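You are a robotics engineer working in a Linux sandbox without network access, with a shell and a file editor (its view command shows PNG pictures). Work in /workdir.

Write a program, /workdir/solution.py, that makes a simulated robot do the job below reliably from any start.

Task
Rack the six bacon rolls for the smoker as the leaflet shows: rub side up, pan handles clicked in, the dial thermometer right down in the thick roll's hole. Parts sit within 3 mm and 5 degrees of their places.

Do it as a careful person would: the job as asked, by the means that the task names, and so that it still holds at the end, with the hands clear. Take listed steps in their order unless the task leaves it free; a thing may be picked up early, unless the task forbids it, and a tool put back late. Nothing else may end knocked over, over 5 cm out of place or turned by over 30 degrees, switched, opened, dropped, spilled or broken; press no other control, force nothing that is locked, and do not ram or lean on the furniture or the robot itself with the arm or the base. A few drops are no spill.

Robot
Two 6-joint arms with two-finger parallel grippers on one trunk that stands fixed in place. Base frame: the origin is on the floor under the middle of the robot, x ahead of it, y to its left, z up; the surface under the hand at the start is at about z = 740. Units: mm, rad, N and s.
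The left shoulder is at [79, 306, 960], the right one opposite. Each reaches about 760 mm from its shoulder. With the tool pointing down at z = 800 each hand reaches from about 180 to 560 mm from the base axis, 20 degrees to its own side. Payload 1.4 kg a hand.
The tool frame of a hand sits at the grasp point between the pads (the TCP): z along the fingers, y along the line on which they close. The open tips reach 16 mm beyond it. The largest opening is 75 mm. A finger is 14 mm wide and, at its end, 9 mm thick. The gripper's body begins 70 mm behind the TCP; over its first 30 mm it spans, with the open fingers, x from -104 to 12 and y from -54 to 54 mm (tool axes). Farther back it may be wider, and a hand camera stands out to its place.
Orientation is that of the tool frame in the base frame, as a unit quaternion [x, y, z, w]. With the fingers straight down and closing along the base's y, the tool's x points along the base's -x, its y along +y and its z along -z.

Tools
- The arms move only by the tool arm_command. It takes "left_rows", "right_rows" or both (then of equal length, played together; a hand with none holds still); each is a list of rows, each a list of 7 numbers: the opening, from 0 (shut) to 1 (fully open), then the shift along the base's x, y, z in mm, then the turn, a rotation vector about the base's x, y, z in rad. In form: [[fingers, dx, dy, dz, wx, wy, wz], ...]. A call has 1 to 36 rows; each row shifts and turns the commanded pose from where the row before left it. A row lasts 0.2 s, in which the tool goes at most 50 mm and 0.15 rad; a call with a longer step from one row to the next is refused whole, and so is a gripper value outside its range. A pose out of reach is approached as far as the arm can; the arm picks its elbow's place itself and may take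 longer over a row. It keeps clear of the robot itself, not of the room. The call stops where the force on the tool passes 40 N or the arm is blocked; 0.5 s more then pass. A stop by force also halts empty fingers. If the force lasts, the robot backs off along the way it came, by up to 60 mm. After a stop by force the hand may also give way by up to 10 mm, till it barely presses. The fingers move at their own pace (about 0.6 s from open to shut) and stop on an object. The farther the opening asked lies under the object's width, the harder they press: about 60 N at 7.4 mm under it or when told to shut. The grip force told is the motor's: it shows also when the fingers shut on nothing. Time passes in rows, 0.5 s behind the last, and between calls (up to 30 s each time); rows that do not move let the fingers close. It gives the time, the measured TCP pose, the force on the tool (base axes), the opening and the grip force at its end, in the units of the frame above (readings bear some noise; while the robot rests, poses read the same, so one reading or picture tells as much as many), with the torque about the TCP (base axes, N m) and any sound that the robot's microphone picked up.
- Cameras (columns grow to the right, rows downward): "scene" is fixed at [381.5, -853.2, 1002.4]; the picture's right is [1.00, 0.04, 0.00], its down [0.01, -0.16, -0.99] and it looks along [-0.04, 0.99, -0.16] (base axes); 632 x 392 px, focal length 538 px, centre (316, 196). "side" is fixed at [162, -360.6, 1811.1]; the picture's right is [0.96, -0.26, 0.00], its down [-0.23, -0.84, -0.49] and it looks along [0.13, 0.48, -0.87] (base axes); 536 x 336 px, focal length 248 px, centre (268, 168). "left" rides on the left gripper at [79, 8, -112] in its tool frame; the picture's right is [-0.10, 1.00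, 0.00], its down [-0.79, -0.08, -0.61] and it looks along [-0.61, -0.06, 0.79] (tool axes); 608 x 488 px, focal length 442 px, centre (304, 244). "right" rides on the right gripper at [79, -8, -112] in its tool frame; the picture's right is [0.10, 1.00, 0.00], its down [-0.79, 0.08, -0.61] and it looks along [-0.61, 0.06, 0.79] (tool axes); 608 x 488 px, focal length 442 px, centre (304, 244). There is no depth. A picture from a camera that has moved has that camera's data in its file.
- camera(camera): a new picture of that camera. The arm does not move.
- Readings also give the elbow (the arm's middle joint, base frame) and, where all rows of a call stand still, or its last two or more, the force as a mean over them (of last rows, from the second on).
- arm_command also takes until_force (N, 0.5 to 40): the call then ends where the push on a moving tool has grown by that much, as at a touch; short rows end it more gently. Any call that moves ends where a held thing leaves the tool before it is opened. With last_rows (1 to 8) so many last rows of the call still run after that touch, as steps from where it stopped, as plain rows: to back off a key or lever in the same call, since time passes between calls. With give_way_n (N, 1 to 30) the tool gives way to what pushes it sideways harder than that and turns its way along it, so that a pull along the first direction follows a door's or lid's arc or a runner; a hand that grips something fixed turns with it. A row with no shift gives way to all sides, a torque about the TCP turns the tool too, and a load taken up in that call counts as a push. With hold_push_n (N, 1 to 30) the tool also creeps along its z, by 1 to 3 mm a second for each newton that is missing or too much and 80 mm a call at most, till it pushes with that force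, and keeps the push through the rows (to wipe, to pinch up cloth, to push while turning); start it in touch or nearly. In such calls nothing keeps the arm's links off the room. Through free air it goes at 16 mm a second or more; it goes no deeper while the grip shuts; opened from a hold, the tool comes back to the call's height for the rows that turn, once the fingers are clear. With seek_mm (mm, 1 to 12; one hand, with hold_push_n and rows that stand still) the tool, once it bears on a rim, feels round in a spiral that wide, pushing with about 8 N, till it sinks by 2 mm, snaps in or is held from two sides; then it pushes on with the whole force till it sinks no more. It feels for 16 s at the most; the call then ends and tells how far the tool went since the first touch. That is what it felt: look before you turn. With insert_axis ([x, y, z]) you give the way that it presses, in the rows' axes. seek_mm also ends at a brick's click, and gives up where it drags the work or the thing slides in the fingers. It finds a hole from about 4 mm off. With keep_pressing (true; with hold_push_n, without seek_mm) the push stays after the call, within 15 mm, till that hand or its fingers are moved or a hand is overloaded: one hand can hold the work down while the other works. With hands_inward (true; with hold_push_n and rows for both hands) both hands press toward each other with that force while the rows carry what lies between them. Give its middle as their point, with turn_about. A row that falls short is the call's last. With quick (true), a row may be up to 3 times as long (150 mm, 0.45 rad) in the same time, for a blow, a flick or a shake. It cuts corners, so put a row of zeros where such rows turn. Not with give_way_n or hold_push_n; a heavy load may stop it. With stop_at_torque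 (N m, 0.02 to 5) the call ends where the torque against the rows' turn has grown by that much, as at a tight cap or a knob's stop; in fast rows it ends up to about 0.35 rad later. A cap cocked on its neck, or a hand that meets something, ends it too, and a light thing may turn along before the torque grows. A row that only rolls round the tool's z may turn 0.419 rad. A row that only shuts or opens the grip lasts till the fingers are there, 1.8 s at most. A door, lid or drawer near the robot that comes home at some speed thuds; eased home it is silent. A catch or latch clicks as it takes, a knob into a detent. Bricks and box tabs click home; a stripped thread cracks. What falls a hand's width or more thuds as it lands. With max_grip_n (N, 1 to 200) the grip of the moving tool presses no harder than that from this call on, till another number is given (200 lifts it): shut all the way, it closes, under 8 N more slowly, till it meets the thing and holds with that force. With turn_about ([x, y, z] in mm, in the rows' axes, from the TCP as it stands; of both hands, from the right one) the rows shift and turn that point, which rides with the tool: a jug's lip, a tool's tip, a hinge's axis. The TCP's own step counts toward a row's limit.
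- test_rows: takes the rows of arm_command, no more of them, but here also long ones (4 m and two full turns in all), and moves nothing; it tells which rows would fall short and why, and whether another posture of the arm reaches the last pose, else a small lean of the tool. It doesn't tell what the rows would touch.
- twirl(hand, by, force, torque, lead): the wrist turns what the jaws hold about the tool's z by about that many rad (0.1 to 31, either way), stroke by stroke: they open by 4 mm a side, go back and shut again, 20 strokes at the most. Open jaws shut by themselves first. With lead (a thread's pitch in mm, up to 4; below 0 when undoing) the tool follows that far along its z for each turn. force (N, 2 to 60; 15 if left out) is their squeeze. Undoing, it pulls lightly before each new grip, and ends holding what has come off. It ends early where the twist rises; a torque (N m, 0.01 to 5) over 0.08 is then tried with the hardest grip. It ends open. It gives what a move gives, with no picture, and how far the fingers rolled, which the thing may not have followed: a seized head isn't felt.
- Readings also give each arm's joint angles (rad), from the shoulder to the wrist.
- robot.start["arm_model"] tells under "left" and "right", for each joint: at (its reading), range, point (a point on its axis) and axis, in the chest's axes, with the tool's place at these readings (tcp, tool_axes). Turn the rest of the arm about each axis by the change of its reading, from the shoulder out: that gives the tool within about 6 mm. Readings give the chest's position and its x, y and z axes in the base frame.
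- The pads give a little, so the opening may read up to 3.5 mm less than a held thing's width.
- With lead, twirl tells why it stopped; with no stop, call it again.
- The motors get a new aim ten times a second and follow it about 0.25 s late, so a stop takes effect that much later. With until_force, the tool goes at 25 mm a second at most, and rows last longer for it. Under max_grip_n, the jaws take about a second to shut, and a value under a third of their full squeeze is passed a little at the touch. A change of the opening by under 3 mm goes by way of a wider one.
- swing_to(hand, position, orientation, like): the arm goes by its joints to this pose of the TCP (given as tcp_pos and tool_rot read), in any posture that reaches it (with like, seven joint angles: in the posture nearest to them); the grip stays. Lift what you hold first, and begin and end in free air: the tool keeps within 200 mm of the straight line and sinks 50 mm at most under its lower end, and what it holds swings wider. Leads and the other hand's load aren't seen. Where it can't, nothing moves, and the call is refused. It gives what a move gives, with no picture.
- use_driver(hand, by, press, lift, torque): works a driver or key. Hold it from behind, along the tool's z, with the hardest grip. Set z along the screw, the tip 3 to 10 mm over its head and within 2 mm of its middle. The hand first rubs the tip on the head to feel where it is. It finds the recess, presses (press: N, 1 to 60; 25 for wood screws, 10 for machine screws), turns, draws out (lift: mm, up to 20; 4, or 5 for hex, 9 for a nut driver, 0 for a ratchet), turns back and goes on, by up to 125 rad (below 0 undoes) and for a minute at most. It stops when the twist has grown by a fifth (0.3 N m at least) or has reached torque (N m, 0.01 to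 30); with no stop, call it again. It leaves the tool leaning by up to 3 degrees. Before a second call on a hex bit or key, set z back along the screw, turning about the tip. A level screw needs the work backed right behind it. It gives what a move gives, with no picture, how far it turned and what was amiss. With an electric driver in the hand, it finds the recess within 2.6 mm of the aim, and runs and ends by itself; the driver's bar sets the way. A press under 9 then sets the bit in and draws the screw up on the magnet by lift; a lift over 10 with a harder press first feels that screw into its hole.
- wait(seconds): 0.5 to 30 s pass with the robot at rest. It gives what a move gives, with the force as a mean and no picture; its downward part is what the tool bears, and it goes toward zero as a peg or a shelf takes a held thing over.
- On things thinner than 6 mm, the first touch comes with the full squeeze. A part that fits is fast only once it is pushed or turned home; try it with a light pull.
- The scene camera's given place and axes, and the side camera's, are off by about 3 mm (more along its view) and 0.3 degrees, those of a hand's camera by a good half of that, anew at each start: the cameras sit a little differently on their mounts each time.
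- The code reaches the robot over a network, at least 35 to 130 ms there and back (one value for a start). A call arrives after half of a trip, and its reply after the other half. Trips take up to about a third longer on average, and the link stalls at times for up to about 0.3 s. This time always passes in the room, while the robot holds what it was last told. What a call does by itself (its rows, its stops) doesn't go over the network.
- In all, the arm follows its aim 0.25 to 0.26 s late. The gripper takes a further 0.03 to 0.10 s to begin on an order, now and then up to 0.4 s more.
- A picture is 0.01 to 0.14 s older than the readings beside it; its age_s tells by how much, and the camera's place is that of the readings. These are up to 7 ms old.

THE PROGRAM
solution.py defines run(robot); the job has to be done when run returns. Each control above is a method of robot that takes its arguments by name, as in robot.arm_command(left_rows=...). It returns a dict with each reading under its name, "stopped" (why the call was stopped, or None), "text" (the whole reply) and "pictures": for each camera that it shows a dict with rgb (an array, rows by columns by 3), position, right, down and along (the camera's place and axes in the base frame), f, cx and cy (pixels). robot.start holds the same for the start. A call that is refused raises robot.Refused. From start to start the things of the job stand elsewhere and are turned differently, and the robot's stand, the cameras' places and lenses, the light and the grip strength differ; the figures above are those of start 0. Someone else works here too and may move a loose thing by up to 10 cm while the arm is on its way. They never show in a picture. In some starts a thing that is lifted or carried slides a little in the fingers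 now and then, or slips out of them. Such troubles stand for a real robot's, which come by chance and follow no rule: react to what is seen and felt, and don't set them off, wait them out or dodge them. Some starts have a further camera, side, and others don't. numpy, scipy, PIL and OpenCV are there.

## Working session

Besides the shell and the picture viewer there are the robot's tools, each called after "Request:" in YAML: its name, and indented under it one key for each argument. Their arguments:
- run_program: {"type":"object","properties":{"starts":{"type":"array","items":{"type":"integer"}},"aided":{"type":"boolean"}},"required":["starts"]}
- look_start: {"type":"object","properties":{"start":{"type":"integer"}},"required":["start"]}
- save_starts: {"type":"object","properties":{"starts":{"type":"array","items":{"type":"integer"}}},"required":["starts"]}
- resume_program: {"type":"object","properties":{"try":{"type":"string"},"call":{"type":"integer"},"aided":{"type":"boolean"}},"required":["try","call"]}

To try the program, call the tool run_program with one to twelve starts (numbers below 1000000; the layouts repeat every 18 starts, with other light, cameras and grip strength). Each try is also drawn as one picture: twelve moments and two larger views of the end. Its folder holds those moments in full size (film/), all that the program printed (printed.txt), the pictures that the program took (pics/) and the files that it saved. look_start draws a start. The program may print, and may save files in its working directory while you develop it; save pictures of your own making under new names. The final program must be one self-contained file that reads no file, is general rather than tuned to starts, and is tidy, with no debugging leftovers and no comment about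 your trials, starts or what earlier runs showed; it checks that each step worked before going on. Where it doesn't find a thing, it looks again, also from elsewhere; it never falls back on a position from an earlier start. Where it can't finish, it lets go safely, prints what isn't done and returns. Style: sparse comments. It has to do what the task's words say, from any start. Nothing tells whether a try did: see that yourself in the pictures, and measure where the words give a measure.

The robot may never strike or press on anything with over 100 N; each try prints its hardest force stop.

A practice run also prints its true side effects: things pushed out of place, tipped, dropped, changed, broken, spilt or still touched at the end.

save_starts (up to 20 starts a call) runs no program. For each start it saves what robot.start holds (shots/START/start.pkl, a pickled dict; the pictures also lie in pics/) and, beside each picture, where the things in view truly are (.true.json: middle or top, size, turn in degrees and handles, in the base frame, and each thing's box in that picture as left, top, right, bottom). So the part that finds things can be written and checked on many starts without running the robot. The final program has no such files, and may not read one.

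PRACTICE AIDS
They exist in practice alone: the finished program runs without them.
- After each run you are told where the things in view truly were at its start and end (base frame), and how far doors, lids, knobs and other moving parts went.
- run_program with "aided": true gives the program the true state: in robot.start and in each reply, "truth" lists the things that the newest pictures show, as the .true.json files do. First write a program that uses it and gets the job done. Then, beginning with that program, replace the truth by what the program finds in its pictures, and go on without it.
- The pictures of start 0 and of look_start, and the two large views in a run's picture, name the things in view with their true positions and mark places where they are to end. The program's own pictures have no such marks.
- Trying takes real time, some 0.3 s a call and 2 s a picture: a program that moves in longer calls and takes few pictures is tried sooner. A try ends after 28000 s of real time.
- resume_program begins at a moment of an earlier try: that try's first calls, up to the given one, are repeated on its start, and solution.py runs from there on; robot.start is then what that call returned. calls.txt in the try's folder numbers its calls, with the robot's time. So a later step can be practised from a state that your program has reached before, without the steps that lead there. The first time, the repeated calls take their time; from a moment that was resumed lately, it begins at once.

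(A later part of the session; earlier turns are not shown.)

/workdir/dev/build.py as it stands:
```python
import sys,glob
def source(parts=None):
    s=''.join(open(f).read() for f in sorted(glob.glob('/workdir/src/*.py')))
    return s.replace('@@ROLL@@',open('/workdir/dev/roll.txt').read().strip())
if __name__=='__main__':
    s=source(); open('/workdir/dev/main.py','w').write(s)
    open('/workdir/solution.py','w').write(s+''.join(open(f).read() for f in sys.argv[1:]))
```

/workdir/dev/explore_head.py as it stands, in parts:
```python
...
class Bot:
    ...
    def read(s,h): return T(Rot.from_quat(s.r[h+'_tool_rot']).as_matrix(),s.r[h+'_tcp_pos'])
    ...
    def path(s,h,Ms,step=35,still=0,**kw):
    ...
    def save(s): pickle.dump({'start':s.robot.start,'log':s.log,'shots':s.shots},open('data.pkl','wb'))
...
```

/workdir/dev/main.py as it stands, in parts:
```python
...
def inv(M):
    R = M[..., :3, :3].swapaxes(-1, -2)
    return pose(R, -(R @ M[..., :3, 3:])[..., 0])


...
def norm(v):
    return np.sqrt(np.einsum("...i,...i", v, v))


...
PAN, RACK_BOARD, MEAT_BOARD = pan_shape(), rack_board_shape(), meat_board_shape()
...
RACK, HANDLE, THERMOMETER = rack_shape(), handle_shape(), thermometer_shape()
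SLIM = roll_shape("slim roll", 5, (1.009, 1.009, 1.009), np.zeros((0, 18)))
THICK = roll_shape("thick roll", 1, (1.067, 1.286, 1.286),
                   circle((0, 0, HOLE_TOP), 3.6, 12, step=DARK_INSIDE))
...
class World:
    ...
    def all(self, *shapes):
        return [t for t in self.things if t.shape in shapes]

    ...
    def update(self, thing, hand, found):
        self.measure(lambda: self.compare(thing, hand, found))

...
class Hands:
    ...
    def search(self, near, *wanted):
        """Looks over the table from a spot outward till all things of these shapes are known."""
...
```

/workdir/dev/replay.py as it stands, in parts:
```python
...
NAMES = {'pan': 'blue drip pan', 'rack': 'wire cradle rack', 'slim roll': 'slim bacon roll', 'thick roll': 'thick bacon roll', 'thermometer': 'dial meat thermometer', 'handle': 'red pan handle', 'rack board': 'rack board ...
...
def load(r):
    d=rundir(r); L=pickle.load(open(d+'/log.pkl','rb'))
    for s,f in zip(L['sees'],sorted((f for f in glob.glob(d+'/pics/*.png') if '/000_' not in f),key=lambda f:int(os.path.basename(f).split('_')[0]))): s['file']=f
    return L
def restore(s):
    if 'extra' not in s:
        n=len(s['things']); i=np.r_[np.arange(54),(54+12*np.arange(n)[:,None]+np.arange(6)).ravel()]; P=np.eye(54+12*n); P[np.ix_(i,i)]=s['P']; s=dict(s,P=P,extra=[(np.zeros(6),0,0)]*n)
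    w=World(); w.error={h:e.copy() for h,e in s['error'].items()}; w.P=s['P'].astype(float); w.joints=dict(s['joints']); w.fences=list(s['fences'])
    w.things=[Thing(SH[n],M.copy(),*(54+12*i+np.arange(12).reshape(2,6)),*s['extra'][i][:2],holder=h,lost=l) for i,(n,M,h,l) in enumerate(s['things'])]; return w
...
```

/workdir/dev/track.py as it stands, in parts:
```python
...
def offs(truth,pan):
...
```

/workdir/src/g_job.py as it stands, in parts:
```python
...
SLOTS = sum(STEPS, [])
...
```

Request:
run_program:
  starts: [500,501,502,503,504,505,506,507,508,509,510,511]

```text
start 500: the program ran to its end; ended at 560 s after 310 calls; force stops 0; side effects: none; picture: runs/050_start500/film.png
truly, at the start (base frame, mm): blue drip pan middle [465.0, 42.0, 755.0], turned -90.0 degrees; wire cradle rack middle [372.0, -270.0, 763.0], turned -89.0 degrees; wire cradle rack middle [510.0, -266.0, 763.0], turned -89.0 degrees; slim bacon roll middle [341.0, 449.0, 768.0], turned 79.0 degrees; slim bacon roll middle [368.0, 363.0, 768.0], turned -95.0 degrees; slim bacon roll middle [368.0, 281.0, 768.0], turned -91.0 degrees; slim bacon roll middle [502.0, 276.0, 768.0], turned -94.0 degrees; slim bacon roll middle [507.0, 355.0, 768.0], turned -89.0 degrees; thick bacon roll middle [540.0, 522.0, 767.0], turned -57.0 degrees; dial meat thermometer middle [602.0, 265.0, 798.0], turned -92.0 degrees; red pan handle middle [604.0, -189.0, 795.0], turned 1.0 degrees; red pan handle middle [608.0, -339.0, 795.0], turned 1.0 degrees; white meat board middle [470.0, 359.0, 780.0], turned -92.0 degrees; rack board middle [470.0, -267.0, 758.0], turned -89.0 degrees
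truly, at the end (base frame, mm): blue drip pan middle [465.0, 42.0, 755.0], turned -90.0 degrees; wire cradle rack middle [404.0, 42.0, 757.0], turned -90.0 degrees; wire cradle rack middle [525.0, 41.0, 757.0], turned -90.0 degrees; slim bacon roll middle [405.0, 120.0, 776.0], turned -90.0 degrees; slim bacon roll middle [406.0, -35.0, 776.0], turned -90.0 degrees; slim bacon roll middle [525.0, 41.0, 776.0], turned -90.0 degrees; slim bacon roll middle [524.0, -36.0, 776.0], turned -90.0 degrees; slim bacon roll middle [525.0, 120.0, 776.0], turned -90.0 degrees; thick bacon roll middle [404.0, 42.0, 781.0], turned -91.0 degrees; dial meat thermometer middle [405.0, 41.0, 810.0], turned -122.0 degrees; red pan handle middle [465.0, -97.0, 789.0], turned 90.0 degrees; red pan handle middle [465.0, 181.0, 789.0], turned 90.0 degrees; white meat board middle [470.0, 359.0, 780.0], turned -92.0 degrees; rack board middle [470.0, -267.0, 758.0], turned -89.0 degrees
near left roll: the slim roll slipped out

start 501: the program ran to its end; ended at 737 s after 360 calls; force stops 0; side effects: none; picture: runs/050_start501/film.png
truly, at the start (base frame, mm): blue drip pan middle [415.0, -8.0, 755.0], turned -90.0 degrees; wire cradle rack middle [320.0, -324.0, 763.0], turned -91.0 degrees; wire cradle rack middle [458.0, -328.0, 763.0], turned -91.0 degrees; slim bacon roll middle [361.0, 416.0, 768.0], turned 19.0 degrees; slim bacon roll middle [316.0, 317.0, 768.0], turned -98.0 degrees; slim bacon roll middle [312.0, 235.0, 768.0], turned -94.0 degrees; slim bacon roll middle [446.0, 224.0, 768.0], turned -97.0 degrees; slim bacon roll middle [454.0, 302.0, 768.0], turned -92.0 degrees; thick bacon roll middle [502.0, 415.0, 773.0], turned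 132.0 degrees; dial meat thermometer middle [552.0, 178.0, 765.0], turned 86.0 degrees; red pan handle middle [556.0, -255.0, 795.0], turned -1.0 degrees; red pan handle middle [552.0, -405.0, 795.0], turned -1.0 degrees; white meat board middle [418.0, 308.0, 780.0], turned -95.0 degrees; rack board middle [418.0, -327.0, 758.0], turned -91.0 degrees; yellow lead middle [513.0, -295.0, 594.0]
truly, at the end (base frame, mm): blue drip pan middle [415.0, -8.0, 755.0], turned -90.0 degrees; wire cradle rack middle [354.0, -7.0, 757.0], turned -90.0 degrees; wire cradle rack middle [474.0, -7.0, 757.0], turned -90.0 degrees; slim bacon roll middle [356.0, 71.0, 776.0], turned -90.0 degrees; slim bacon roll middle [355.0, -85.0, 776.0], turned -90.0 degrees; slim bacon roll middle [474.0, -7.0, 776.0], turned -90.0 degrees; slim bacon roll middle [475.0, 71.0, 776.0], turned -90.0 degrees; slim bacon roll middle [476.0, -86.0, 776.0], turned -91.0 degrees; thick bacon roll middle [355.0, -7.0, 781.0], turned -90.0 degrees; dial meat thermometer middle [354.0, -9.0, 810.0], turned -27.0 degrees; red pan handle middle [415.0, 131.0, 789.0], turned 90.0 degrees; red pan handle middle [415.0, -147.0, 789.0], turned -90.0 degrees; rack board middle [418.0, -327.0, 758.0], turned -91.0 degrees; white meat board middle [417.0, 308.0, 780.0], turned -95.0 degrees
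truly, parts that move: brown takeout box front wall turns from 90 (shut) to 0 (open) degrees: 0 at the start, 0 to 0 on the way, 0 at the end; brown takeout box left front ear turns from 90 (shut) to 0 (open) degrees: -0 at the start, -0 to -0 on the way, -0 at the end; brown takeout box left inner wall turns from 90 (shut) to 0 (open) degrees: 0 at the start, 0 to 0 on the way, 0 at the end
far right roll: the slim roll has moved

start 502: the program ran to its end; ended at 784 s after 442 calls; force stops 0; side effects: none; picture: runs/050_start502/film.png
truly, at the start (base frame, mm): blue drip pan middle [515.0, 92.0, 755.0], turned -90.0 degrees; wire cradle rack middle [415.0, -264.0, 763.0], turned -89.0 degrees; wire cradle rack middle [553.0, -262.0, 763.0], turned -89.0 degrees; slim bacon roll middle [397.0, 522.0, 767.0], turned 160.0 degrees; slim bacon roll middle [413.0, 392.0, 768.0], turned -90.0 degrees; slim bacon roll middle [420.0, 311.0, 768.0], turned -86.0 degrees; slim bacon roll middle [554.0, 317.0, 768.0], turned -89.0 degrees; slim bacon roll middle [552.0, 396.0, 768.0], turned -84.0 degrees; thick bacon roll middle [619.0, 575.0, 767.0], turned -103.0 degrees; dial meat thermometer middle [654.0, 314.0, 798.0], turned -87.0 degrees; red pan handle middle [647.0, -185.0, 795.0], turned 1.0 degrees; red pan handle middle [650.0, -335.0, 795.0], turned 1.0 degrees; white meat board middle [515.0, 397.0, 780.0], turned -87.0 degrees; rack board middle [513.0, -262.0, 758.0], turned -89.0 degrees
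truly, at the end (base frame, mm): blue drip pan middle [515.0, 92.0, 755.0], turned -90.0 degrees; wire cradle rack middle [454.0, 93.0, 757.0], turned -90.0 degrees; wire cradle rack middle [575.0, 94.0, 757.0], turned -90.0 degrees; slim bacon roll middle [454.0, 170.0, 776.0], turned -90.0 degrees; slim bacon roll middle [454.0, 16.0, 776.0], turned -90.0 degrees; slim bacon roll middle [576.0, 93.0, 776.0], turned -90.0 degrees; slim bacon roll middle [575.0, 16.0, 776.0], turned -90.0 degrees; slim bacon roll middle [575.0, 171.0, 776.0], turned -90.0 degrees; thick bacon roll middle [454.0, 92.0, 781.0], turned -90.0 degrees; dial meat thermometer middle [454.0, 91.0, 810.0], turned -165.0 degrees; red pan handle middle [515.0, -47.0, 789.0], turned 90.0 degrees; red pan handle middle [515.0, 231.0, 789.0], turned 90.0 degrees; white meat board middle [515.0, 397.0, 780.0], turned -87.0 degrees; rack board middle [513.0, -262.0, 758.0], turned -89.0 degrees
near rack: it does not sit right

start 503: the program ran to its end; ended at 552 s after 318 calls; force stops 0; side effects: none; picture: runs/050_start503/film.png
truly, at the start (base frame, mm): blue drip pan middle [415.0, -8.0, 755.0], turned -90.0 degrees; wire cradle rack middle [329.0, -322.0, 763.0], turned -87.0 degrees; wire cradle rack middle [467.0, -315.0, 763.0], turned -87.0 degrees; slim bacon roll middle [359.0, 409.0, 768.0], turned -6.0 degrees; slim bacon roll middle [315.0, 304.0, 768.0], turned -98.0 degrees; slim bacon roll middle [311.0, 222.0, 768.0], turned -94.0 degrees; slim bacon roll middle [445.0, 211.0, 768.0], turned -97.0 degrees; slim bacon roll middle [453.0, 290.0, 768.0], turned -92.0 degrees; thick bacon roll middle [507.0, 400.0, 773.0], turned -166.0 degrees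; dial meat thermometer middle [544.0, 195.0, 798.0], turned -95.0 degrees; red pan handle middle [560.0, -236.0, 795.0], turned 3.0 degrees; red pan handle middle [566.0, -386.0, 795.0], turned 3.0 degrees; white meat board middle [417.0, 296.0, 780.0], turned -95.0 degrees; rack board middle [427.0, -317.0, 758.0], turned -87.0 degrees
truly, at the end (base frame, mm): blue drip pan middle [415.0, -8.0, 755.0], turned -90.0 degrees; wire cradle rack middle [354.0, -7.0, 757.0], turned -90.0 degrees; wire cradle rack middle [474.0, -8.0, 757.0], turned -90.0 degrees; slim bacon roll middle [353.0, 71.0, 776.0], turned -90.0 degrees; slim bacon roll middle [354.0, -86.0, 776.0], turned -90.0 degrees; slim bacon roll middle [475.0, -86.0, 776.0], turned -90.0 degrees; slim bacon roll middle [475.0, -8.0, 776.0], turned -90.0 degrees; slim bacon roll middle [475.0, 70.0, 776.0], turned -90.0 degrees; thick bacon roll middle [354.0, -8.0, 781.0], turned -90.0 degrees; dial meat thermometer middle [353.0, -9.0, 810.0], turned 145.0 degrees; red pan handle middle [415.0, 131.0, 789.0], turned 90.0 degrees; red pan handle middle [415.0, -147.0, 789.0], turned 90.0 degrees; white meat board middle [417.0, 296.0, 780.0], turned -95.0 degrees; rack board middle [427.0, -317.0, 758.0], turned -87.0 degrees
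far right roll: the slim roll slipped out
far left roll: the slim roll is gone

start 504: the program ran to its end; ended at 580 s after 316 calls; force stops 0; side effects: none; picture: runs/050_start504/film.png
truly, at the start (base frame, mm): blue drip pan middle [415.0, 92.0, 755.0], turned -90.0 degrees; wire cradle rack middle [322.0, -240.0, 763.0], turned -89.0 degrees; wire cradle rack middle [460.0, -237.0, 763.0], turned -89.0 degrees; slim bacon roll middle [339.0, 527.0, 766.0], turned -10.0 degrees; slim bacon roll middle [328.0, 392.0, 768.0], turned -93.0 degrees; slim bacon roll middle [331.0, 310.0, 768.0], turned -89.0 degrees; slim bacon roll middle [465.0, 310.0, 768.0], turned -92.0 degrees; slim bacon roll middle [467.0, 389.0, 768.0], turned -87.0 degrees; thick bacon roll middle [541.0, 547.0, 767.0], turned -78.0 degrees; dial meat thermometer middle [565.0, 302.0, 798.0], turned -90.0 degrees; red pan handle middle [555.0, -160.0, 795.0], turned 1.0 degrees; red pan handle middle [558.0, -310.0, 795.0], turned 1.0 degrees; rack board middle [420.0, -238.0, 758.0], turned -89.0 degrees; white meat board middle [430.0, 392.0, 780.0], turned -90.0 degrees
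truly, at the end (base frame, mm): blue drip pan middle [415.0, 92.0, 755.0], turned -90.0 degrees; wire cradle rack middle [355.0, 92.0, 757.0], turned -90.0 degrees; wire cradle rack middle [477.0, 92.0, 757.0], turned -90.0 degrees; slim bacon roll middle [354.0, 171.0, 776.0], turned -90.0 degrees; slim bacon roll middle [355.0, 15.0, 776.0], turned -89.0 degrees; slim bacon roll middle [476.0, 92.0, 776.0], turned -90.0 degrees; slim bacon roll middle [476.0, 14.0, 776.0], turned -90.0 degrees; slim bacon roll middle [476.0, 170.0, 776.0], turned -90.0 degrees; thick bacon roll middle [355.0, 92.0, 781.0], turned -90.0 degrees; dial meat thermometer middle [354.0, 91.0, 810.0], turned 135.0 degrees; red pan handle middle [415.0, 231.0, 789.0], turned 90.0 degrees; red pan handle middle [415.0, -47.0, 789.0], turned 90.0 degrees; white meat board middle [430.0, 392.0, 780.0], turned -90.0 degrees; rack board middle [420.0, -238.0, 758.0], turned -89.0 degrees
thick roll: it does not sit right

start 505: the program ran to its end; ended at 642 s after 353 calls; force stops 0; side effects: none; picture: runs/050_start505/film.png
truly, at the start (base frame, mm): blue drip pan middle [415.0, 42.0, 755.0], turned -90.0 degrees; wire cradle rack middle [327.0, -275.0, 763.0], turned -90.0 degrees; wire cradle rack middle [465.0, -274.0, 763.0], turned -90.0 degrees; slim bacon roll middle [295.0, 459.0, 768.0], turned -79.0 degrees; slim bacon roll middle [328.0, 342.0, 768.0], turned -93.0 degrees; slim bacon roll middle [331.0, 260.0, 768.0], turned -89.0 degrees; slim bacon roll middle [465.0, 260.0, 768.0], turned -92.0 degrees; slim bacon roll middle [467.0, 339.0, 768.0], turned -87.0 degrees; thick bacon roll middle [488.0, 501.0, 767.0], turned -64.0 degrees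; dial meat thermometer middle [565.0, 252.0, 798.0], turned -90.0 degrees; red pan handle middle [561.0, -198.0, 795.0], turned 0.0 degrees; red pan handle middle [562.0, -348.0, 795.0], turned 0.0 degrees; white meat board middle [430.0, 342.0, 780.0], turned -90.0 degrees; rack board middle [425.0, -274.0, 758.0], turned -90.0 degrees
truly, at the end (base frame, mm): blue drip pan middle [415.0, 42.0, 755.0], turned -90.0 degrees; wire cradle rack middle [355.0, 43.0, 757.0], turned -90.0 degrees; wire cradle rack middle [474.0, 42.0, 757.0], turned -90.0 degrees; slim bacon roll middle [355.0, -35.0, 776.0], turned -90.0 degrees; slim bacon roll middle [474.0, 120.0, 776.0], turned -90.0 degrees; slim bacon roll middle [475.0, 42.0, 776.0], turned -90.0 degrees; slim bacon roll middle [475.0, -35.0, 776.0], turned -90.0 degrees; slim bacon roll middle [354.0, 121.0, 776.0], turned -90.0 degrees; thick bacon roll middle [355.0, 42.0, 781.0], turned -91.0 degrees; dial meat thermometer middle [354.0, 43.0, 810.0], turned 141.0 degrees; red pan handle middle [415.0, -97.0, 789.0], turned 90.0 degrees; red pan handle middle [415.0, 181.0, 789.0], turned 90.0 degrees; white meat board middle [430.0, 342.0, 780.0], turned -90.0 degrees; rack board middle [425.0, -274.0, 758.0], turned -90.0 degrees
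far rack: the rack slipped out
near rack: the rack slipped out
far left roll: the slim roll slipped out

start 506: the program ran to its end; ended at 505 s after 281 calls; force stops 0; side effects: none; picture: runs/050_start506/film.png
truly, at the start (base frame, mm): blue drip pan middle [365.0, 42.0, 755.0], turned -90.0 degrees; wire cradle rack middle [278.0, -297.0, 763.0], turned -90.0 degrees; wire cradle rack middle [416.0, -296.0, 763.0], turned -90.0 degrees; slim bacon roll middle [265.0, 459.0, 768.0], turned -144.0 degrees; slim bacon roll middle [280.0, 342.0, 768.0], turned -93.0 degrees; slim bacon roll middle [283.0, 260.0, 768.0], turned -89.0 degrees; slim bacon roll middle [417.0, 261.0, 768.0], turned -92.0 degrees; slim bacon roll middle [419.0, 340.0, 768.0], turned -87.0 degrees; thick bacon roll middle [463.0, 483.0, 770.0], turned -174.0 degrees; dial meat thermometer middle [517.0, 253.0, 798.0], turned -90.0 degrees; red pan handle middle [512.0, -220.0, 795.0], turned 0.0 degrees; red pan handle middle [513.0, -370.0, 795.0], turned 0.0 degrees; rack board middle [376.0, -296.0, 758.0], turned -90.0 degrees; white meat board middle [382.0, 343.0, 780.0], turned -90.0 degrees
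truly, at the end (base frame, mm): blue drip pan middle [365.0, 42.0, 755.0], turned -90.0 degrees; wire cradle rack middle [304.0, 42.0, 757.0], turned -90.0 degrees; wire cradle rack middle [425.0, 42.0, 757.0], turned -90.0 degrees; slim bacon roll middle [304.0, 121.0, 776.0], turned -90.0 degrees; slim bacon roll middle [305.0, -36.0, 776.0], turned -90.0 degrees; slim bacon roll middle [425.0, 43.0, 776.0], turned -90.0 degrees; slim bacon roll middle [426.0, -36.0, 776.0], turned -90.0 degrees; slim bacon roll middle [426.0, 120.0, 776.0], turned -91.0 degrees; thick bacon roll middle [304.0, 42.0, 781.0], turned -90.0 degrees; dial meat thermometer middle [302.0, 41.0, 810.0], turned 137.0 degrees; red pan handle middle [365.0, 181.0, 789.0], turned 90.0 degrees; red pan handle middle [365.0, -97.0, 789.0], turned -90.0 degrees; white meat board middle [382.0, 343.0, 780.0], turned -90.0 degrees; rack board middle [376.0, -296.0, 758.0], turned -90.0 degrees
truly, parts that move: smoker lid turns from 0 (shut) to 102 (open) degrees: -0 at the start, -0 to -0 on the way, -0 at the end; brown takeout box front wall turns from 90 (shut) to 0 (open) degrees: 0 at the start, 0 to 0 on the way, 0 at the end; brown takeout box right front ear turns from 90 (shut) to 0 (open) degrees: -0 at the start, -0 to -0 on the way, -0 at the end

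start 507: the program ran to its end; ended at 601 s after 330 calls; force stops 0; side effects: none; picture: runs/050_start507/film.png
truly, at the start (base frame, mm): blue drip pan middle [315.0, 42.0, 755.0], turned -90.0 degrees; wire cradle rack middle [230.0, -267.0, 763.0], turned -89.0 degrees; wire cradle rack middle [368.0, -265.0, 763.0], turned -89.0 degrees; slim bacon roll middle [229.0, 455.0, 768.0], turned -12.0 degrees; slim bacon roll middle [208.0, 348.0, 768.0], turned -95.0 degrees; slim bacon roll middle [208.0, 266.0, 768.0], turned -91.0 degrees; slim bacon roll middle [342.0, 262.0, 768.0], turned -94.0 degrees; slim bacon roll middle [347.0, 341.0, 768.0], turned -89.0 degrees; thick bacon roll middle [353.0, 423.0, 773.0], turned -93.0 degrees; dial meat thermometer middle [442.0, 250.0, 798.0], turned -92.0 degrees; red pan handle middle [463.0, -189.0, 795.0], turned 1.0 degrees; red pan handle middle [465.0, -339.0, 795.0], turned 1.0 degrees; rack board middle [328.0, -266.0, 758.0], turned -89.0 degrees; white meat board middle [310.0, 345.0, 780.0], turned -92.0 degrees
truly, at the end (base frame, mm): blue drip pan middle [315.0, 42.0, 755.0], turned -90.0 degrees; wire cradle rack middle [254.0, 42.0, 757.0], turned -90.0 degrees; wire cradle rack middle [374.0, 41.0, 757.0], turned -90.0 degrees; slim bacon roll middle [254.0, 121.0, 776.0], turned -90.0 degrees; slim bacon roll middle [254.0, -34.0, 776.0], turned -89.0 degrees; slim bacon roll middle [374.0, 42.0, 776.0], turned -90.0 degrees; slim bacon roll middle [374.0, -36.0, 776.0], turned -89.0 degrees; slim bacon roll middle [375.0, 120.0, 776.0], turned -91.0 degrees; thick bacon roll middle [254.0, 43.0, 781.0], turned -90.0 degrees; dial meat thermometer middle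 [254.0, 41.0, 810.0], turned -152.0 degrees; red pan handle middle [315.0, 181.0, 789.0], turned -90.0 degrees; red pan handle middle [315.0, -97.0, 789.0], turned -90.0 degrees; white meat board middle [310.0, 345.0, 780.0], turned -92.0 degrees; rack board middle [328.0, -266.0, 758.0], turned -89.0 degrees
near rack: the hand does not get there
far middle roll: it does not sit right

start 508: the program ran to its end; ended at 636 s after 370 calls; force stops 0; side effects: none; picture: runs/050_start508/film.png
truly, at the start (base frame, mm): blue drip pan middle [365.0, 42.0, 755.0], turned -90.0 degrees; wire cradle rack middle [279.0, -311.0, 763.0], turned -89.0 degrees; wire cradle rack middle [417.0, -308.0, 763.0], turned -89.0 degrees; slim bacon roll middle [285.0, 416.0, 768.0], turned -70.0 degrees; slim bacon roll middle [276.0, 342.0, 768.0], turned -92.0 degrees; slim bacon roll middle [281.0, 260.0, 768.0], turned -88.0 degrees; slim bacon roll middle [415.0, 262.0, 768.0], turned -91.0 degrees; slim bacon roll middle [415.0, 341.0, 768.0], turned -86.0 degrees; thick bacon roll middle [417.0, 424.0, 773.0], turned -90.0 degrees; dial meat thermometer middle [515.0, 256.0, 798.0], turned -89.0 degrees; red pan handle middle [511.0, -230.0, 795.0], turned 1.0 degrees; red pan handle middle [515.0, -380.0, 795.0], turned 1.0 degrees; white meat board middle [378.0, 344.0, 780.0], turned -89.0 degrees; rack board middle [377.0, -309.0, 758.0], turned -89.0 degrees
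truly, at the end (base frame, mm): blue drip pan middle [365.0, 42.0, 755.0], turned -90.0 degrees; wire cradle rack middle [304.0, 42.0, 757.0], turned -90.0 degrees; wire cradle rack middle [425.0, 42.0, 757.0], turned -90.0 degrees; slim bacon roll middle [305.0, 121.0, 776.0], turned -90.0 degrees; slim bacon roll middle [305.0, -36.0, 776.0], turned -90.0 degrees; slim bacon roll middle [424.0, 42.0, 776.0], turned -90.0 degrees; slim bacon roll middle [425.0, -35.0, 776.0], turned -90.0 degrees; slim bacon roll middle [424.0, 120.0, 776.0], turned -90.0 degrees; thick bacon roll middle [302.0, 41.0, 781.0], turned -91.0 degrees; dial meat thermometer middle [303.0, 42.0, 810.0], turned -45.0 degrees; red pan handle middle [365.0, 181.0, 789.0], turned 90.0 degrees; red pan handle middle [365.0, -97.0, 789.0], turned -90.0 degrees; white meat board middle [378.0, 344.0, 780.0], turned -89.0 degrees; rack board middle [377.0, -309.0, 758.0], turned -89.0 degrees
far rack: it does not sit right
far rack: the rack slipped out
far middle roll: the slim roll slipped out
thick roll: the thick roll slipped out

start 509: the program ran to its end; ended at 702 s after 354 calls; force stops 0; side effects: none; picture: runs/050_start509/film.png
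truly, at the start (base frame, mm): blue drip pan middle [365.0, -58.0, 755.0], turned -90.0 degrees; wire cradle rack middle [279.0, -406.0, 763.0], turned -88.0 degrees; wire cradle rack middle [416.0, -401.0, 763.0], turned -88.0 degrees; slim bacon roll middle [298.0, 426.0, 764.0], turned -43.0 degrees; slim bacon roll middle [306.0, 281.0, 768.0], turned -93.0 degrees; slim bacon roll middle [308.0, 199.0, 768.0], turned -89.0 degrees; slim bacon roll middle [442.0, 198.0, 768.0], turned -92.0 degrees; slim bacon roll middle [445.0, 277.0, 768.0], turned -87.0 degrees; thick bacon roll middle [493.0, 426.0, 769.0], turned 125.0 degrees; dial meat thermometer middle [542.0, 189.0, 798.0], turned -90.0 degrees; red pan handle middle [510.0, -323.0, 795.0], turned 2.0 degrees; red pan handle middle [515.0, -473.0, 795.0], turned 2.0 degrees; rack board middle [376.0, -403.0, 758.0], turned -88.0 degrees; white meat board middle [408.0, 280.0, 780.0], turned -90.0 degrees
truly, at the end (base frame, mm): blue drip pan middle [365.0, -58.0, 755.0], turned -90.0 degrees; wire cradle rack middle [424.0, -57.0, 757.0], turned -90.0 degrees; wire cradle rack middle [305.0, -59.0, 757.0], turned -90.0 degrees; slim bacon roll middle [306.0, 18.0, 776.0], turned -90.0 degrees; slim bacon roll middle [426.0, 21.0, 776.0], turned -90.0 degrees; slim bacon roll middle [425.0, -58.0, 776.0], turned -90.0 degrees; slim bacon roll middle [425.0, -135.0, 776.0], turned -90.0 degrees; slim bacon roll middle [305.0, -136.0, 776.0], turned -90.0 degrees; thick bacon roll middle [305.0, -59.0, 781.0], turned -90.0 degrees; dial meat thermometer middle [304.0, -58.0, 810.0], turned -75.0 degrees; red pan handle middle [365.0, 81.0, 789.0], turned 90.0 degrees; red pan handle middle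 [365.0, -197.0, 789.0], turned -90.0 degrees; rack board middle [376.0, -403.0, 758.0], turned -88.0 degrees; white meat board middle [408.0, 280.0, 780.0], turned -90.0 degrees
truly, parts that move: brown takeout box right front ear turns from 90 (shut) to 0 (open) degrees: -0 at the start, -0 to -0 on the way, -0 at the end; brown takeout box front wall turns from 90 (shut) to 0 (open) degrees: 0 at the start, 0 to 0 on the way, 0 at the end; brown takeout box left front ear turns from 90 (shut) to 0 (open) degrees: -0 at the start, -0 to -0 on the way, -0 at the end
far rack: the rack has moved
far rack: it is out of place

start 510: the program ran to its end; ended at 548 s after 298 calls; force stops 0; side effects: none; picture: runs/050_start510/film.png
truly, at the start (base frame, mm): blue drip pan middle [415.0, 92.0, 755.0], turned -90.0 degrees; wire cradle rack middle [319.0, -214.0, 763.0], turned -94.0 degrees; wire cradle rack middle [457.0, -223.0, 763.0], turned -94.0 degrees; slim bacon roll middle [330.0, 492.0, 768.0], turned -91.0 degrees; slim bacon roll middle [324.0, 410.0, 768.0], turned -96.0 degrees; slim bacon roll middle [323.0, 328.0, 768.0], turned -92.0 degrees; slim bacon roll middle [457.0, 322.0, 768.0], turned -95.0 degrees; slim bacon roll middle [463.0, 401.0, 768.0], turned -90.0 degrees; thick bacon roll middle [518.0, 523.0, 773.0], turned -4.0 degrees; dial meat thermometer middle [557.0, 310.0, 798.0], turned -93.0 degrees; red pan handle middle [558.0, -154.0, 795.0], turned -4.0 degrees; red pan handle middle [548.0, -304.0, 795.0], turned -4.0 degrees; rack board middle [417.0, -220.0, 758.0], turned -94.0 degrees; white meat board middle [426.0, 406.0, 780.0], turned -93.0 degrees
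truly, at the end (base frame, mm): blue drip pan middle [415.0, 92.0, 755.0], turned -90.0 degrees; wire cradle rack middle [475.0, 91.0, 757.0], turned -90.0 degrees; wire cradle rack middle [355.0, 93.0, 757.0], turned -90.0 degrees; slim bacon roll middle [354.0, 170.0, 776.0], turned -90.0 degrees; slim bacon roll middle [355.0, 15.0, 776.0], turned -89.0 degrees; slim bacon roll middle [475.0, 92.0, 776.0], turned -90.0 degrees; slim bacon roll middle [474.0, 14.0, 776.0], turned -90.0 degrees; slim bacon roll middle [475.0, 168.0, 776.0], turned -90.0 degrees; thick bacon roll middle [355.0, 91.0, 781.0], turned -90.0 degrees; dial meat thermometer middle [354.0, 92.0, 810.0], turned -36.0 degrees; red pan handle middle [415.0, 231.0, 789.0], turned 90.0 degrees; red pan handle middle [415.0, -47.0, 789.0], turned 90.0 degrees; white meat board middle [426.0, 406.0, 780.0], turned -93.0 degrees; rack board middle [417.0, -220.0, 758.0], turned -94.0 degrees
thick roll: it does not sit right

start 511: the program ran to its end; ended at 535 s after 289 calls; force stops 0; side effects: none; picture: runs/050_start511/film.png
truly, at the start (base frame, mm): blue drip pan middle [365.0, -58.0, 755.0], turned -90.0 degrees; wire cradle rack middle [271.0, -401.0, 763.0], turned -90.0 degrees; wire cradle rack middle [409.0, -401.0, 763.0], turned -90.0 degrees; slim bacon roll middle [279.0, 406.0, 766.0], turned -179.0 degrees; slim bacon roll middle [262.0, 268.0, 768.0], turned -91.0 degrees; slim bacon roll middle [268.0, 186.0, 768.0], turned -87.0 degrees; slim bacon roll middle [402.0, 191.0, 768.0], turned -90.0 degrees; slim bacon roll middle [401.0, 270.0, 768.0], turned -85.0 degrees; thick bacon roll middle [401.0, 353.0, 773.0], turned -89.0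 degrees; dial meat thermometer middle [502.0, 187.0, 798.0], turned -88.0 degrees; red pan handle middle [506.0, -327.0, 795.0], turned 0.0 degrees; red pan handle middle [505.0, -477.0, 795.0], turned 0.0 degrees; white meat board middle [364.0, 272.0, 780.0], turned -88.0 degrees; rack board middle [369.0, -401.0, 758.0], turned -90.0 degrees
truly, at the end (base frame, mm): blue drip pan middle [365.0, -58.0, 755.0], turned -90.0 degrees; wire cradle rack middle [305.0, -58.0, 757.0], turned -90.0 degrees; wire cradle rack middle [425.0, -58.0, 757.0], turned -90.0 degrees; slim bacon roll middle [305.0, 20.0, 776.0], turned -90.0 degrees; slim bacon roll middle [306.0, -135.0, 776.0], turned -90.0 degrees; slim bacon roll middle [423.0, -136.0, 776.0], turned -90.0 degrees; slim bacon roll middle [424.0, -58.0, 776.0], turned -90.0 degrees; slim bacon roll middle [425.0, 19.0, 776.0], turned -90.0 degrees; thick bacon roll middle [304.0, -59.0, 781.0], turned -90.0 degrees; dial meat thermometer middle [303.0, -58.0, 810.0], turned 137.0 degrees; red pan handle middle [365.0, 81.0, 789.0], turned -90.0 degrees; red pan handle middle [365.0, -197.0, 789.0], turned 90.0 degrees; rack board middle [369.0, -401.0, 758.0], turned -90.0 degrees; white meat board middle [364.0, 272.0, 780.0], turned -88.0 degrees
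truly, parts that move: brown takeout box right inner wall turns from 90 (shut) to 0 (open) degrees: 0 at the start, 0 to 0 on the way, 0 at the end; brown takeout box right front ear turns from 90 (shut) to 0 (open) degrees: -0 at the start, -0 to -0 on the way, -0 at the end; brown takeout box front wall turns from 90 (shut) to 0 (open) degrees: 0 at the start, 0 to 0 on the way, 0 at the end; brown takeout box left front ear turns from 90 (shut) to 0 (open) degrees: -0 at the start, -0 to -0 on the way, -0 at the end
```

```bash
cd /workdir && cat > tmp/t93.py <<'E'
import sys,re; sys.path.insert(0,'dev')
from replay import *
for d in sorted(sum([glob.glob(f'runs/{r}_*') for r in sys.argv[1:]],[])):
    L=pickle.load(open(d+'/log.pkl','rb')); seq=[]; pan=None
    for s in L['sees']:
        for t in s['truth'] or []:
            if t['name']==NAMES['pan']: pan=np.array(t['centre'][:2])
        for t in s['truth'] or []:
            if t['name']==NAMES['thick roll'] and pan is not None and t['centre'][2]==781:
                e=tuple((np.array(t['centre'][:2])-pan+(60.5,0)).tolist())
                if max(map(abs,e))<10 and (not seq or seq[-1][1]!=e): seq.append((s['n'],e))
    N=open(d+'/notes.txt').read()
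    m=re.search(r'PUT ther.*final=True.*\n(?:.*\n)*?\s+m?#(\d+)',N)
    print(d[-3:],m and m.group(1),seq)
E
python tmp/t93.py 043 046 047 049; cat dev/final.py | head -30
```

```text
400 217 [(199, (-0.5, -1.0))]
401 372 [(320, (1.5, 0.0)), (327, (0.5, -1.0)), (354, (-0.5, 0.0))]
402 239 [(219, (1.5, 1.0)), (222, (1.5, 0.0))]
403 258 [(241, (-1.5, 0.0))]
404 254 [(237, (0.5, 0.0))]
405 276 [(258, (-0.5, -1.0))]
406 285 [(266, (-0.5, 2.0))]
407 344 [(326, (1.5, -1.0))]
408 305 [(287, (0.5, -1.0))]
409 222 [(204, (0.5, 0.0))]
410 255 [(238, (-0.5, -1.0))]
411 387 [(348, (1.5, -1.0))]
420 335 [(228, (0.5, 0.0)), (258, (-0.5, 0.0)), (284, (1.5, -2.0)), (288, (0.5, -1.0)), (317, (-0.5, -1.0))]
421 265 [(246, (0.5, -1.0))]
422 251 [(231, (0.5, -1.0))]
423 272 [(254, (-0.5, -1.0))]
424 263 [(245, (0.5, 1.0))]
425 425 [(405, (-0.5, 1.0)), (436, (-0.5, 0.0))]
426 337 [(269, (0.5, -3.0)), (293, (0.5, 0.0)), (317, (1.5, 0.0))]
427 274 [(257, (-0.5, 0.0))]
428 274 [(256, (-1.5, 0.0))]
429 280 [(245, (-0.5, -1.0))]
430 385 [(343, (-0.5, 2.0)), (367, (0.5, -1.0))]
431 233 [(216, (0.5, 0.0))]
432 260 [(220, (-0.5, 3.0)), (243, (-0.5, 0.0))]
433 304 [(287, (-0.5, 0.0))]
434 556 [(349, (2.5, 0.0)), (379, (0.5, 1.0))]
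435 238 [(221, (-0.5, -1.0))]
436 227 [(210, (-0.5, 0.0))]
437 301 [(257, (0.5, 1.0)), (282, (-0.5, -1.0))]
438 260 [(212, (2.5, 0.0)), (243, (-0.5, -1.0))]
439 311 [(263, (2.5, 0.0)), (292, (0.5, -1.0))]
443 316 [(297, (-0.5, 1.0))]
444 304 [(286, (-0.5, 1.0)), (312, (-0.5, 0.0)), (341, (-0.5, 1.0)), (362, (-0.5, 0.0))]
447 314 [(263, (-0.5, 1.0))]
448 390 [(372, (-0.5, 1.0)), (412, (-0.5, 0.0)), (465, (-0.5, 1.0))]
462 250 [(233, (0.5, -1.0))]
463 257 [(240, (-0.5, 0.0))]
464 252 [(234, (-0.5, 1.0))]
465 343 [(304, (-0.5, 0.0)), (355, (0.5, 0.0))]
466 366 [(349, (1.5, 1.0)), (416, (2.5, 0.0))]
467 240 [(223, (0.5, 2.0))]
468 213 [(196, (-0.5, 1.0))]
469 230 [(213, (0.5, -1.0))]
470 234 [(212, (1.5, 0.0))]
471 204 [(187, (-1.5, -1.0)), (211, (-0.5, -1.0))]
472 222 [(204, (-0.5, 0.0))]
473 310 [(291, (0.5, 0.0))]
"""last true offsets per slot (aided runs)"""
import sys; sys.path.insert(0,'/workdir/dev')
from track import *
A=[]
for d in sorted(sum([glob.glob(f'/workdir/runs/{r}*') for r in sys.argv[1:]],[])):
    if not os.path.exists(d+'/log.pkl'): continue
    L=pickle.load(open(d+'/log.pkl','rb')); last={}; pan=None
    for s in L['sees']:
        for t in s['truth'] or []:
            if t['name']==NAMES['pan']: pan=np.r_[t['centre'][:2],740]
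        if pan is not None: last.update(offs(s['truth'] or [],pan))
    row=[last.get(sl.name,(np.nan,)*4)[:2] for sl in SLOTS if sl.shape in (RACK,SLIM,THICK)]
    A.append(row); print(d[14:].ljust(14),' '.join(f'{x:4.1f},{y:4.1f}|' for x,y in row), f'max {np.nanmax(norm(np.array(row,float))):.1f}')
A=np.array(A,float); print('mean'.ljust(14),' '.join(f'{x:4.1f},{y:4.1f}|' for x,y in np.nanmean(A,0))); print('sd'.ljust(14),' '.join(f'{x:4.1f},{y:4.1f}|' for x,y in np.nanstd(A,0)))
```

```bash
cd /workdir && cat > tmp/t94.py <<'E'
import sys,re; sys.path.insert(0,'dev')
from track import *
R=[]
for d in sorted(sum([glob.glob(f'runs/{r}_*') for r in sys.argv[1:]],[])):
    L=pickle.load(open(d+'/log.pkl','rb')); last={}; pan=None
    for s in L['sees']:
        for t in s['truth'] or []:
            if t['name']==NAMES['pan']: pan=np.r_[t['centre'][:2],740]
        if pan is not None: last.update(offs(s['truth'] or [],pan))
    w=restore(L['sees'][-1]['post']); P=w.all(PAN)[0].pose
    for k,sl in enumerate(SLOTS):
        if sl.shape in (RACK,SLIM,THICK) and sl.name in last:
            es=[(inv(P)@t.pose)[:2,3]-sl.offset[:2,3] for t in w.all(sl.shape)]
            e=min(es,key=norm); R.append((int(d[-3:]),k,*e,*last[sl.name][:2]))
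R=np.array(R); np.save('tmp/R94.npy',R)
for k,sl in enumerate(SLOTS[:8]):
    B=R[R[:,1]==k]; r=B[:,4:6]-B[:,2:4]
    print(sl.name.ljust(18),len(B),'est mean',B[:,2:4].mean(0).round(2),'sd',B[:,2:4].std(0).round(2),'true-est',r.mean(0).round(2),np.sqrt(np.maximum(r.var(0)-1/12,0)).round(2),'slope',[round(np.polyfit(B[:,2+i],B[:,4+i],1)[0],2) for i in (0,1)])
print(np.histogram(norm(R[:,2:4]),np.arange(0,3.1,.3))[0]); print(np.histogram(norm(R[:,4:6]),np.arange(0,3.4,.3))[0])
E
python tmp/t94.py 043 046 047 049
```

```text
far rack           48 est mean [-0.2  -0.14] sd [0.78 0.9 ] true-est [-0.28  0.04] [0.37 0.14] slope [np.float64(0.76), np.float64(1.06)]
near rack          48 est mean [-0.08  0.11] sd [0.81 0.81] true-est [-0.14  0.01] [0.28 0.09] slope [np.float64(1.0), np.float64(0.99)]
far right roll     48 est mean [-0.26  0.34] sd [0.92 0.93] true-est [ 0.34 -0.11] [0.49 0.3 ] slope [np.float64(0.8), np.float64(0.94)]
far middle roll    48 est mean [-0.44 -0.14] sd [0.88 0.89] true-est [ 0.14 -0.04] [0.49 0.34] slope [np.float64(0.7), np.float64(0.92)]
far left roll      48 est mean [-0.15 -0.2 ] sd [0.88 0.84] true-est [-0.02 -0.03] [0.42 0.32] slope [np.float64(0.8), np.float64(0.91)]
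near right roll    48 est mean [-0.13  0.13] sd [0.66 0.77] true-est [0.07 0.31] [0.39 0.23] slope [np.float64(0.7), np.float64(0.88)]
near left roll     48 est mean [0.19 0.51] sd [0.69 0.78] true-est [-0.37 -0.33] [0.47 0.19] slope [np.float64(0.61), np.float64(0.97)]
thick roll         48 est mean [ 0.17 -0.16] sd [0.74 0.86] true-est [-0.23 -0.01] [0.43 0.3 ] slope [np.float64(0.86), np.float64(0.85)]
[23 53 77 77 67 44 28  8  7  0]
[  0  65  52 156  22  47  38   0   3   0   1]
```

```bash
cd /workdir && python -c "
import numpy as np
np.set_printoptions(suppress=True,precision=2)
R=np.load('tmp/R94.npy'); e=np.hypot(R[:,2],R[:,3]); t=np.hypot(R[:,4],R[:,5])
print(R[(e>2.1)|(t>2.2)])
"; cat dev/track.py | head -30
```

```text
[[401.     4.    -0.67  -2.39  -0.4   -2.  ]
 [406.     0.    -0.29   2.54  -0.4    3.  ]
 [407.     0.     1.38  -2.15   0.6   -2.  ]
 [411.     3.    -1.16   1.76  -0.4    2.  ]
 [424.     1.     1.92   0.9    1.4    1.  ]
 [429.     2.    -2.41   1.05  -1.4    1.  ]
 [431.     6.     1.73   1.95   0.4    2.  ]
 [434.     2.     0.1    2.47   1.6    2.  ]
 [434.     6.    -0.47   2.06   0.4    1.  ]
 [437.     3.    -1.89  -0.98  -1.4   -1.  ]
 [448.     3.    -2.6   -0.46  -1.4   -1.  ]
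 [465.     3.     1.71  -1.54   1.6   -2.  ]
 [466.     4.    -1.83  -1.09  -1.4   -1.  ]
 [466.     7.     2.22   0.89   2.4    0.  ]
 [470.     4.    -0.98   2.08   0.6    1.  ]]
"""true offsets of the things in the pan, whenever they change while not held"""
import sys; sys.path.insert(0,'/workdir/dev')
from replay import *
def offs(truth,pan):
    o={}
    for t in truth:
        for sl in SLOTS:
            if NAMES[sl.shape.name]!=t['name'] or sl.shape is THERMOMETER: continue
            e=np.array(t['centre'])-pan-sl.offset[:3,3]-(0,0,MID.get(sl.shape.name,0))
            if norm(e[:2])<25 and abs(e[2])<1.6:
                per=180 if sl.shape.two_way else 360; o[sl.name]=(round(e[0],1),round(e[1],1),(t['yaw']+90+per/2)%per-per/2,t['tilt'])
    return o
if __name__=='__main__':
  for r in sys.argv[1:]:
    L=pickle.load(open(rundir(r)+'/log.pkl','rb')); last={}; out=[]
    for s in L['sees']:
        for t in s['truth'] or []:
            if t['name']==NAMES['pan']: pan=np.r_[t['centre'][:2],740]
        if 'pan' not in dir(): continue
        held=[h for n,M,h,l in s['post']['things'] if h]
        for k,v in offs(s['truth'],pan).items():
            if k not in last or abs(np.subtract(v,last[k])).max()>1.1:
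                out.append(f"#{s['n']} {''.join(w[0] for w in k.split())}({v[0]:.0f},{v[1]:.0f};{v[2]:.0f}"+(f"/{v[3]}" if v[3]>2 else '')+")"); last[k]=v
    print(r,' '.join(out))
```

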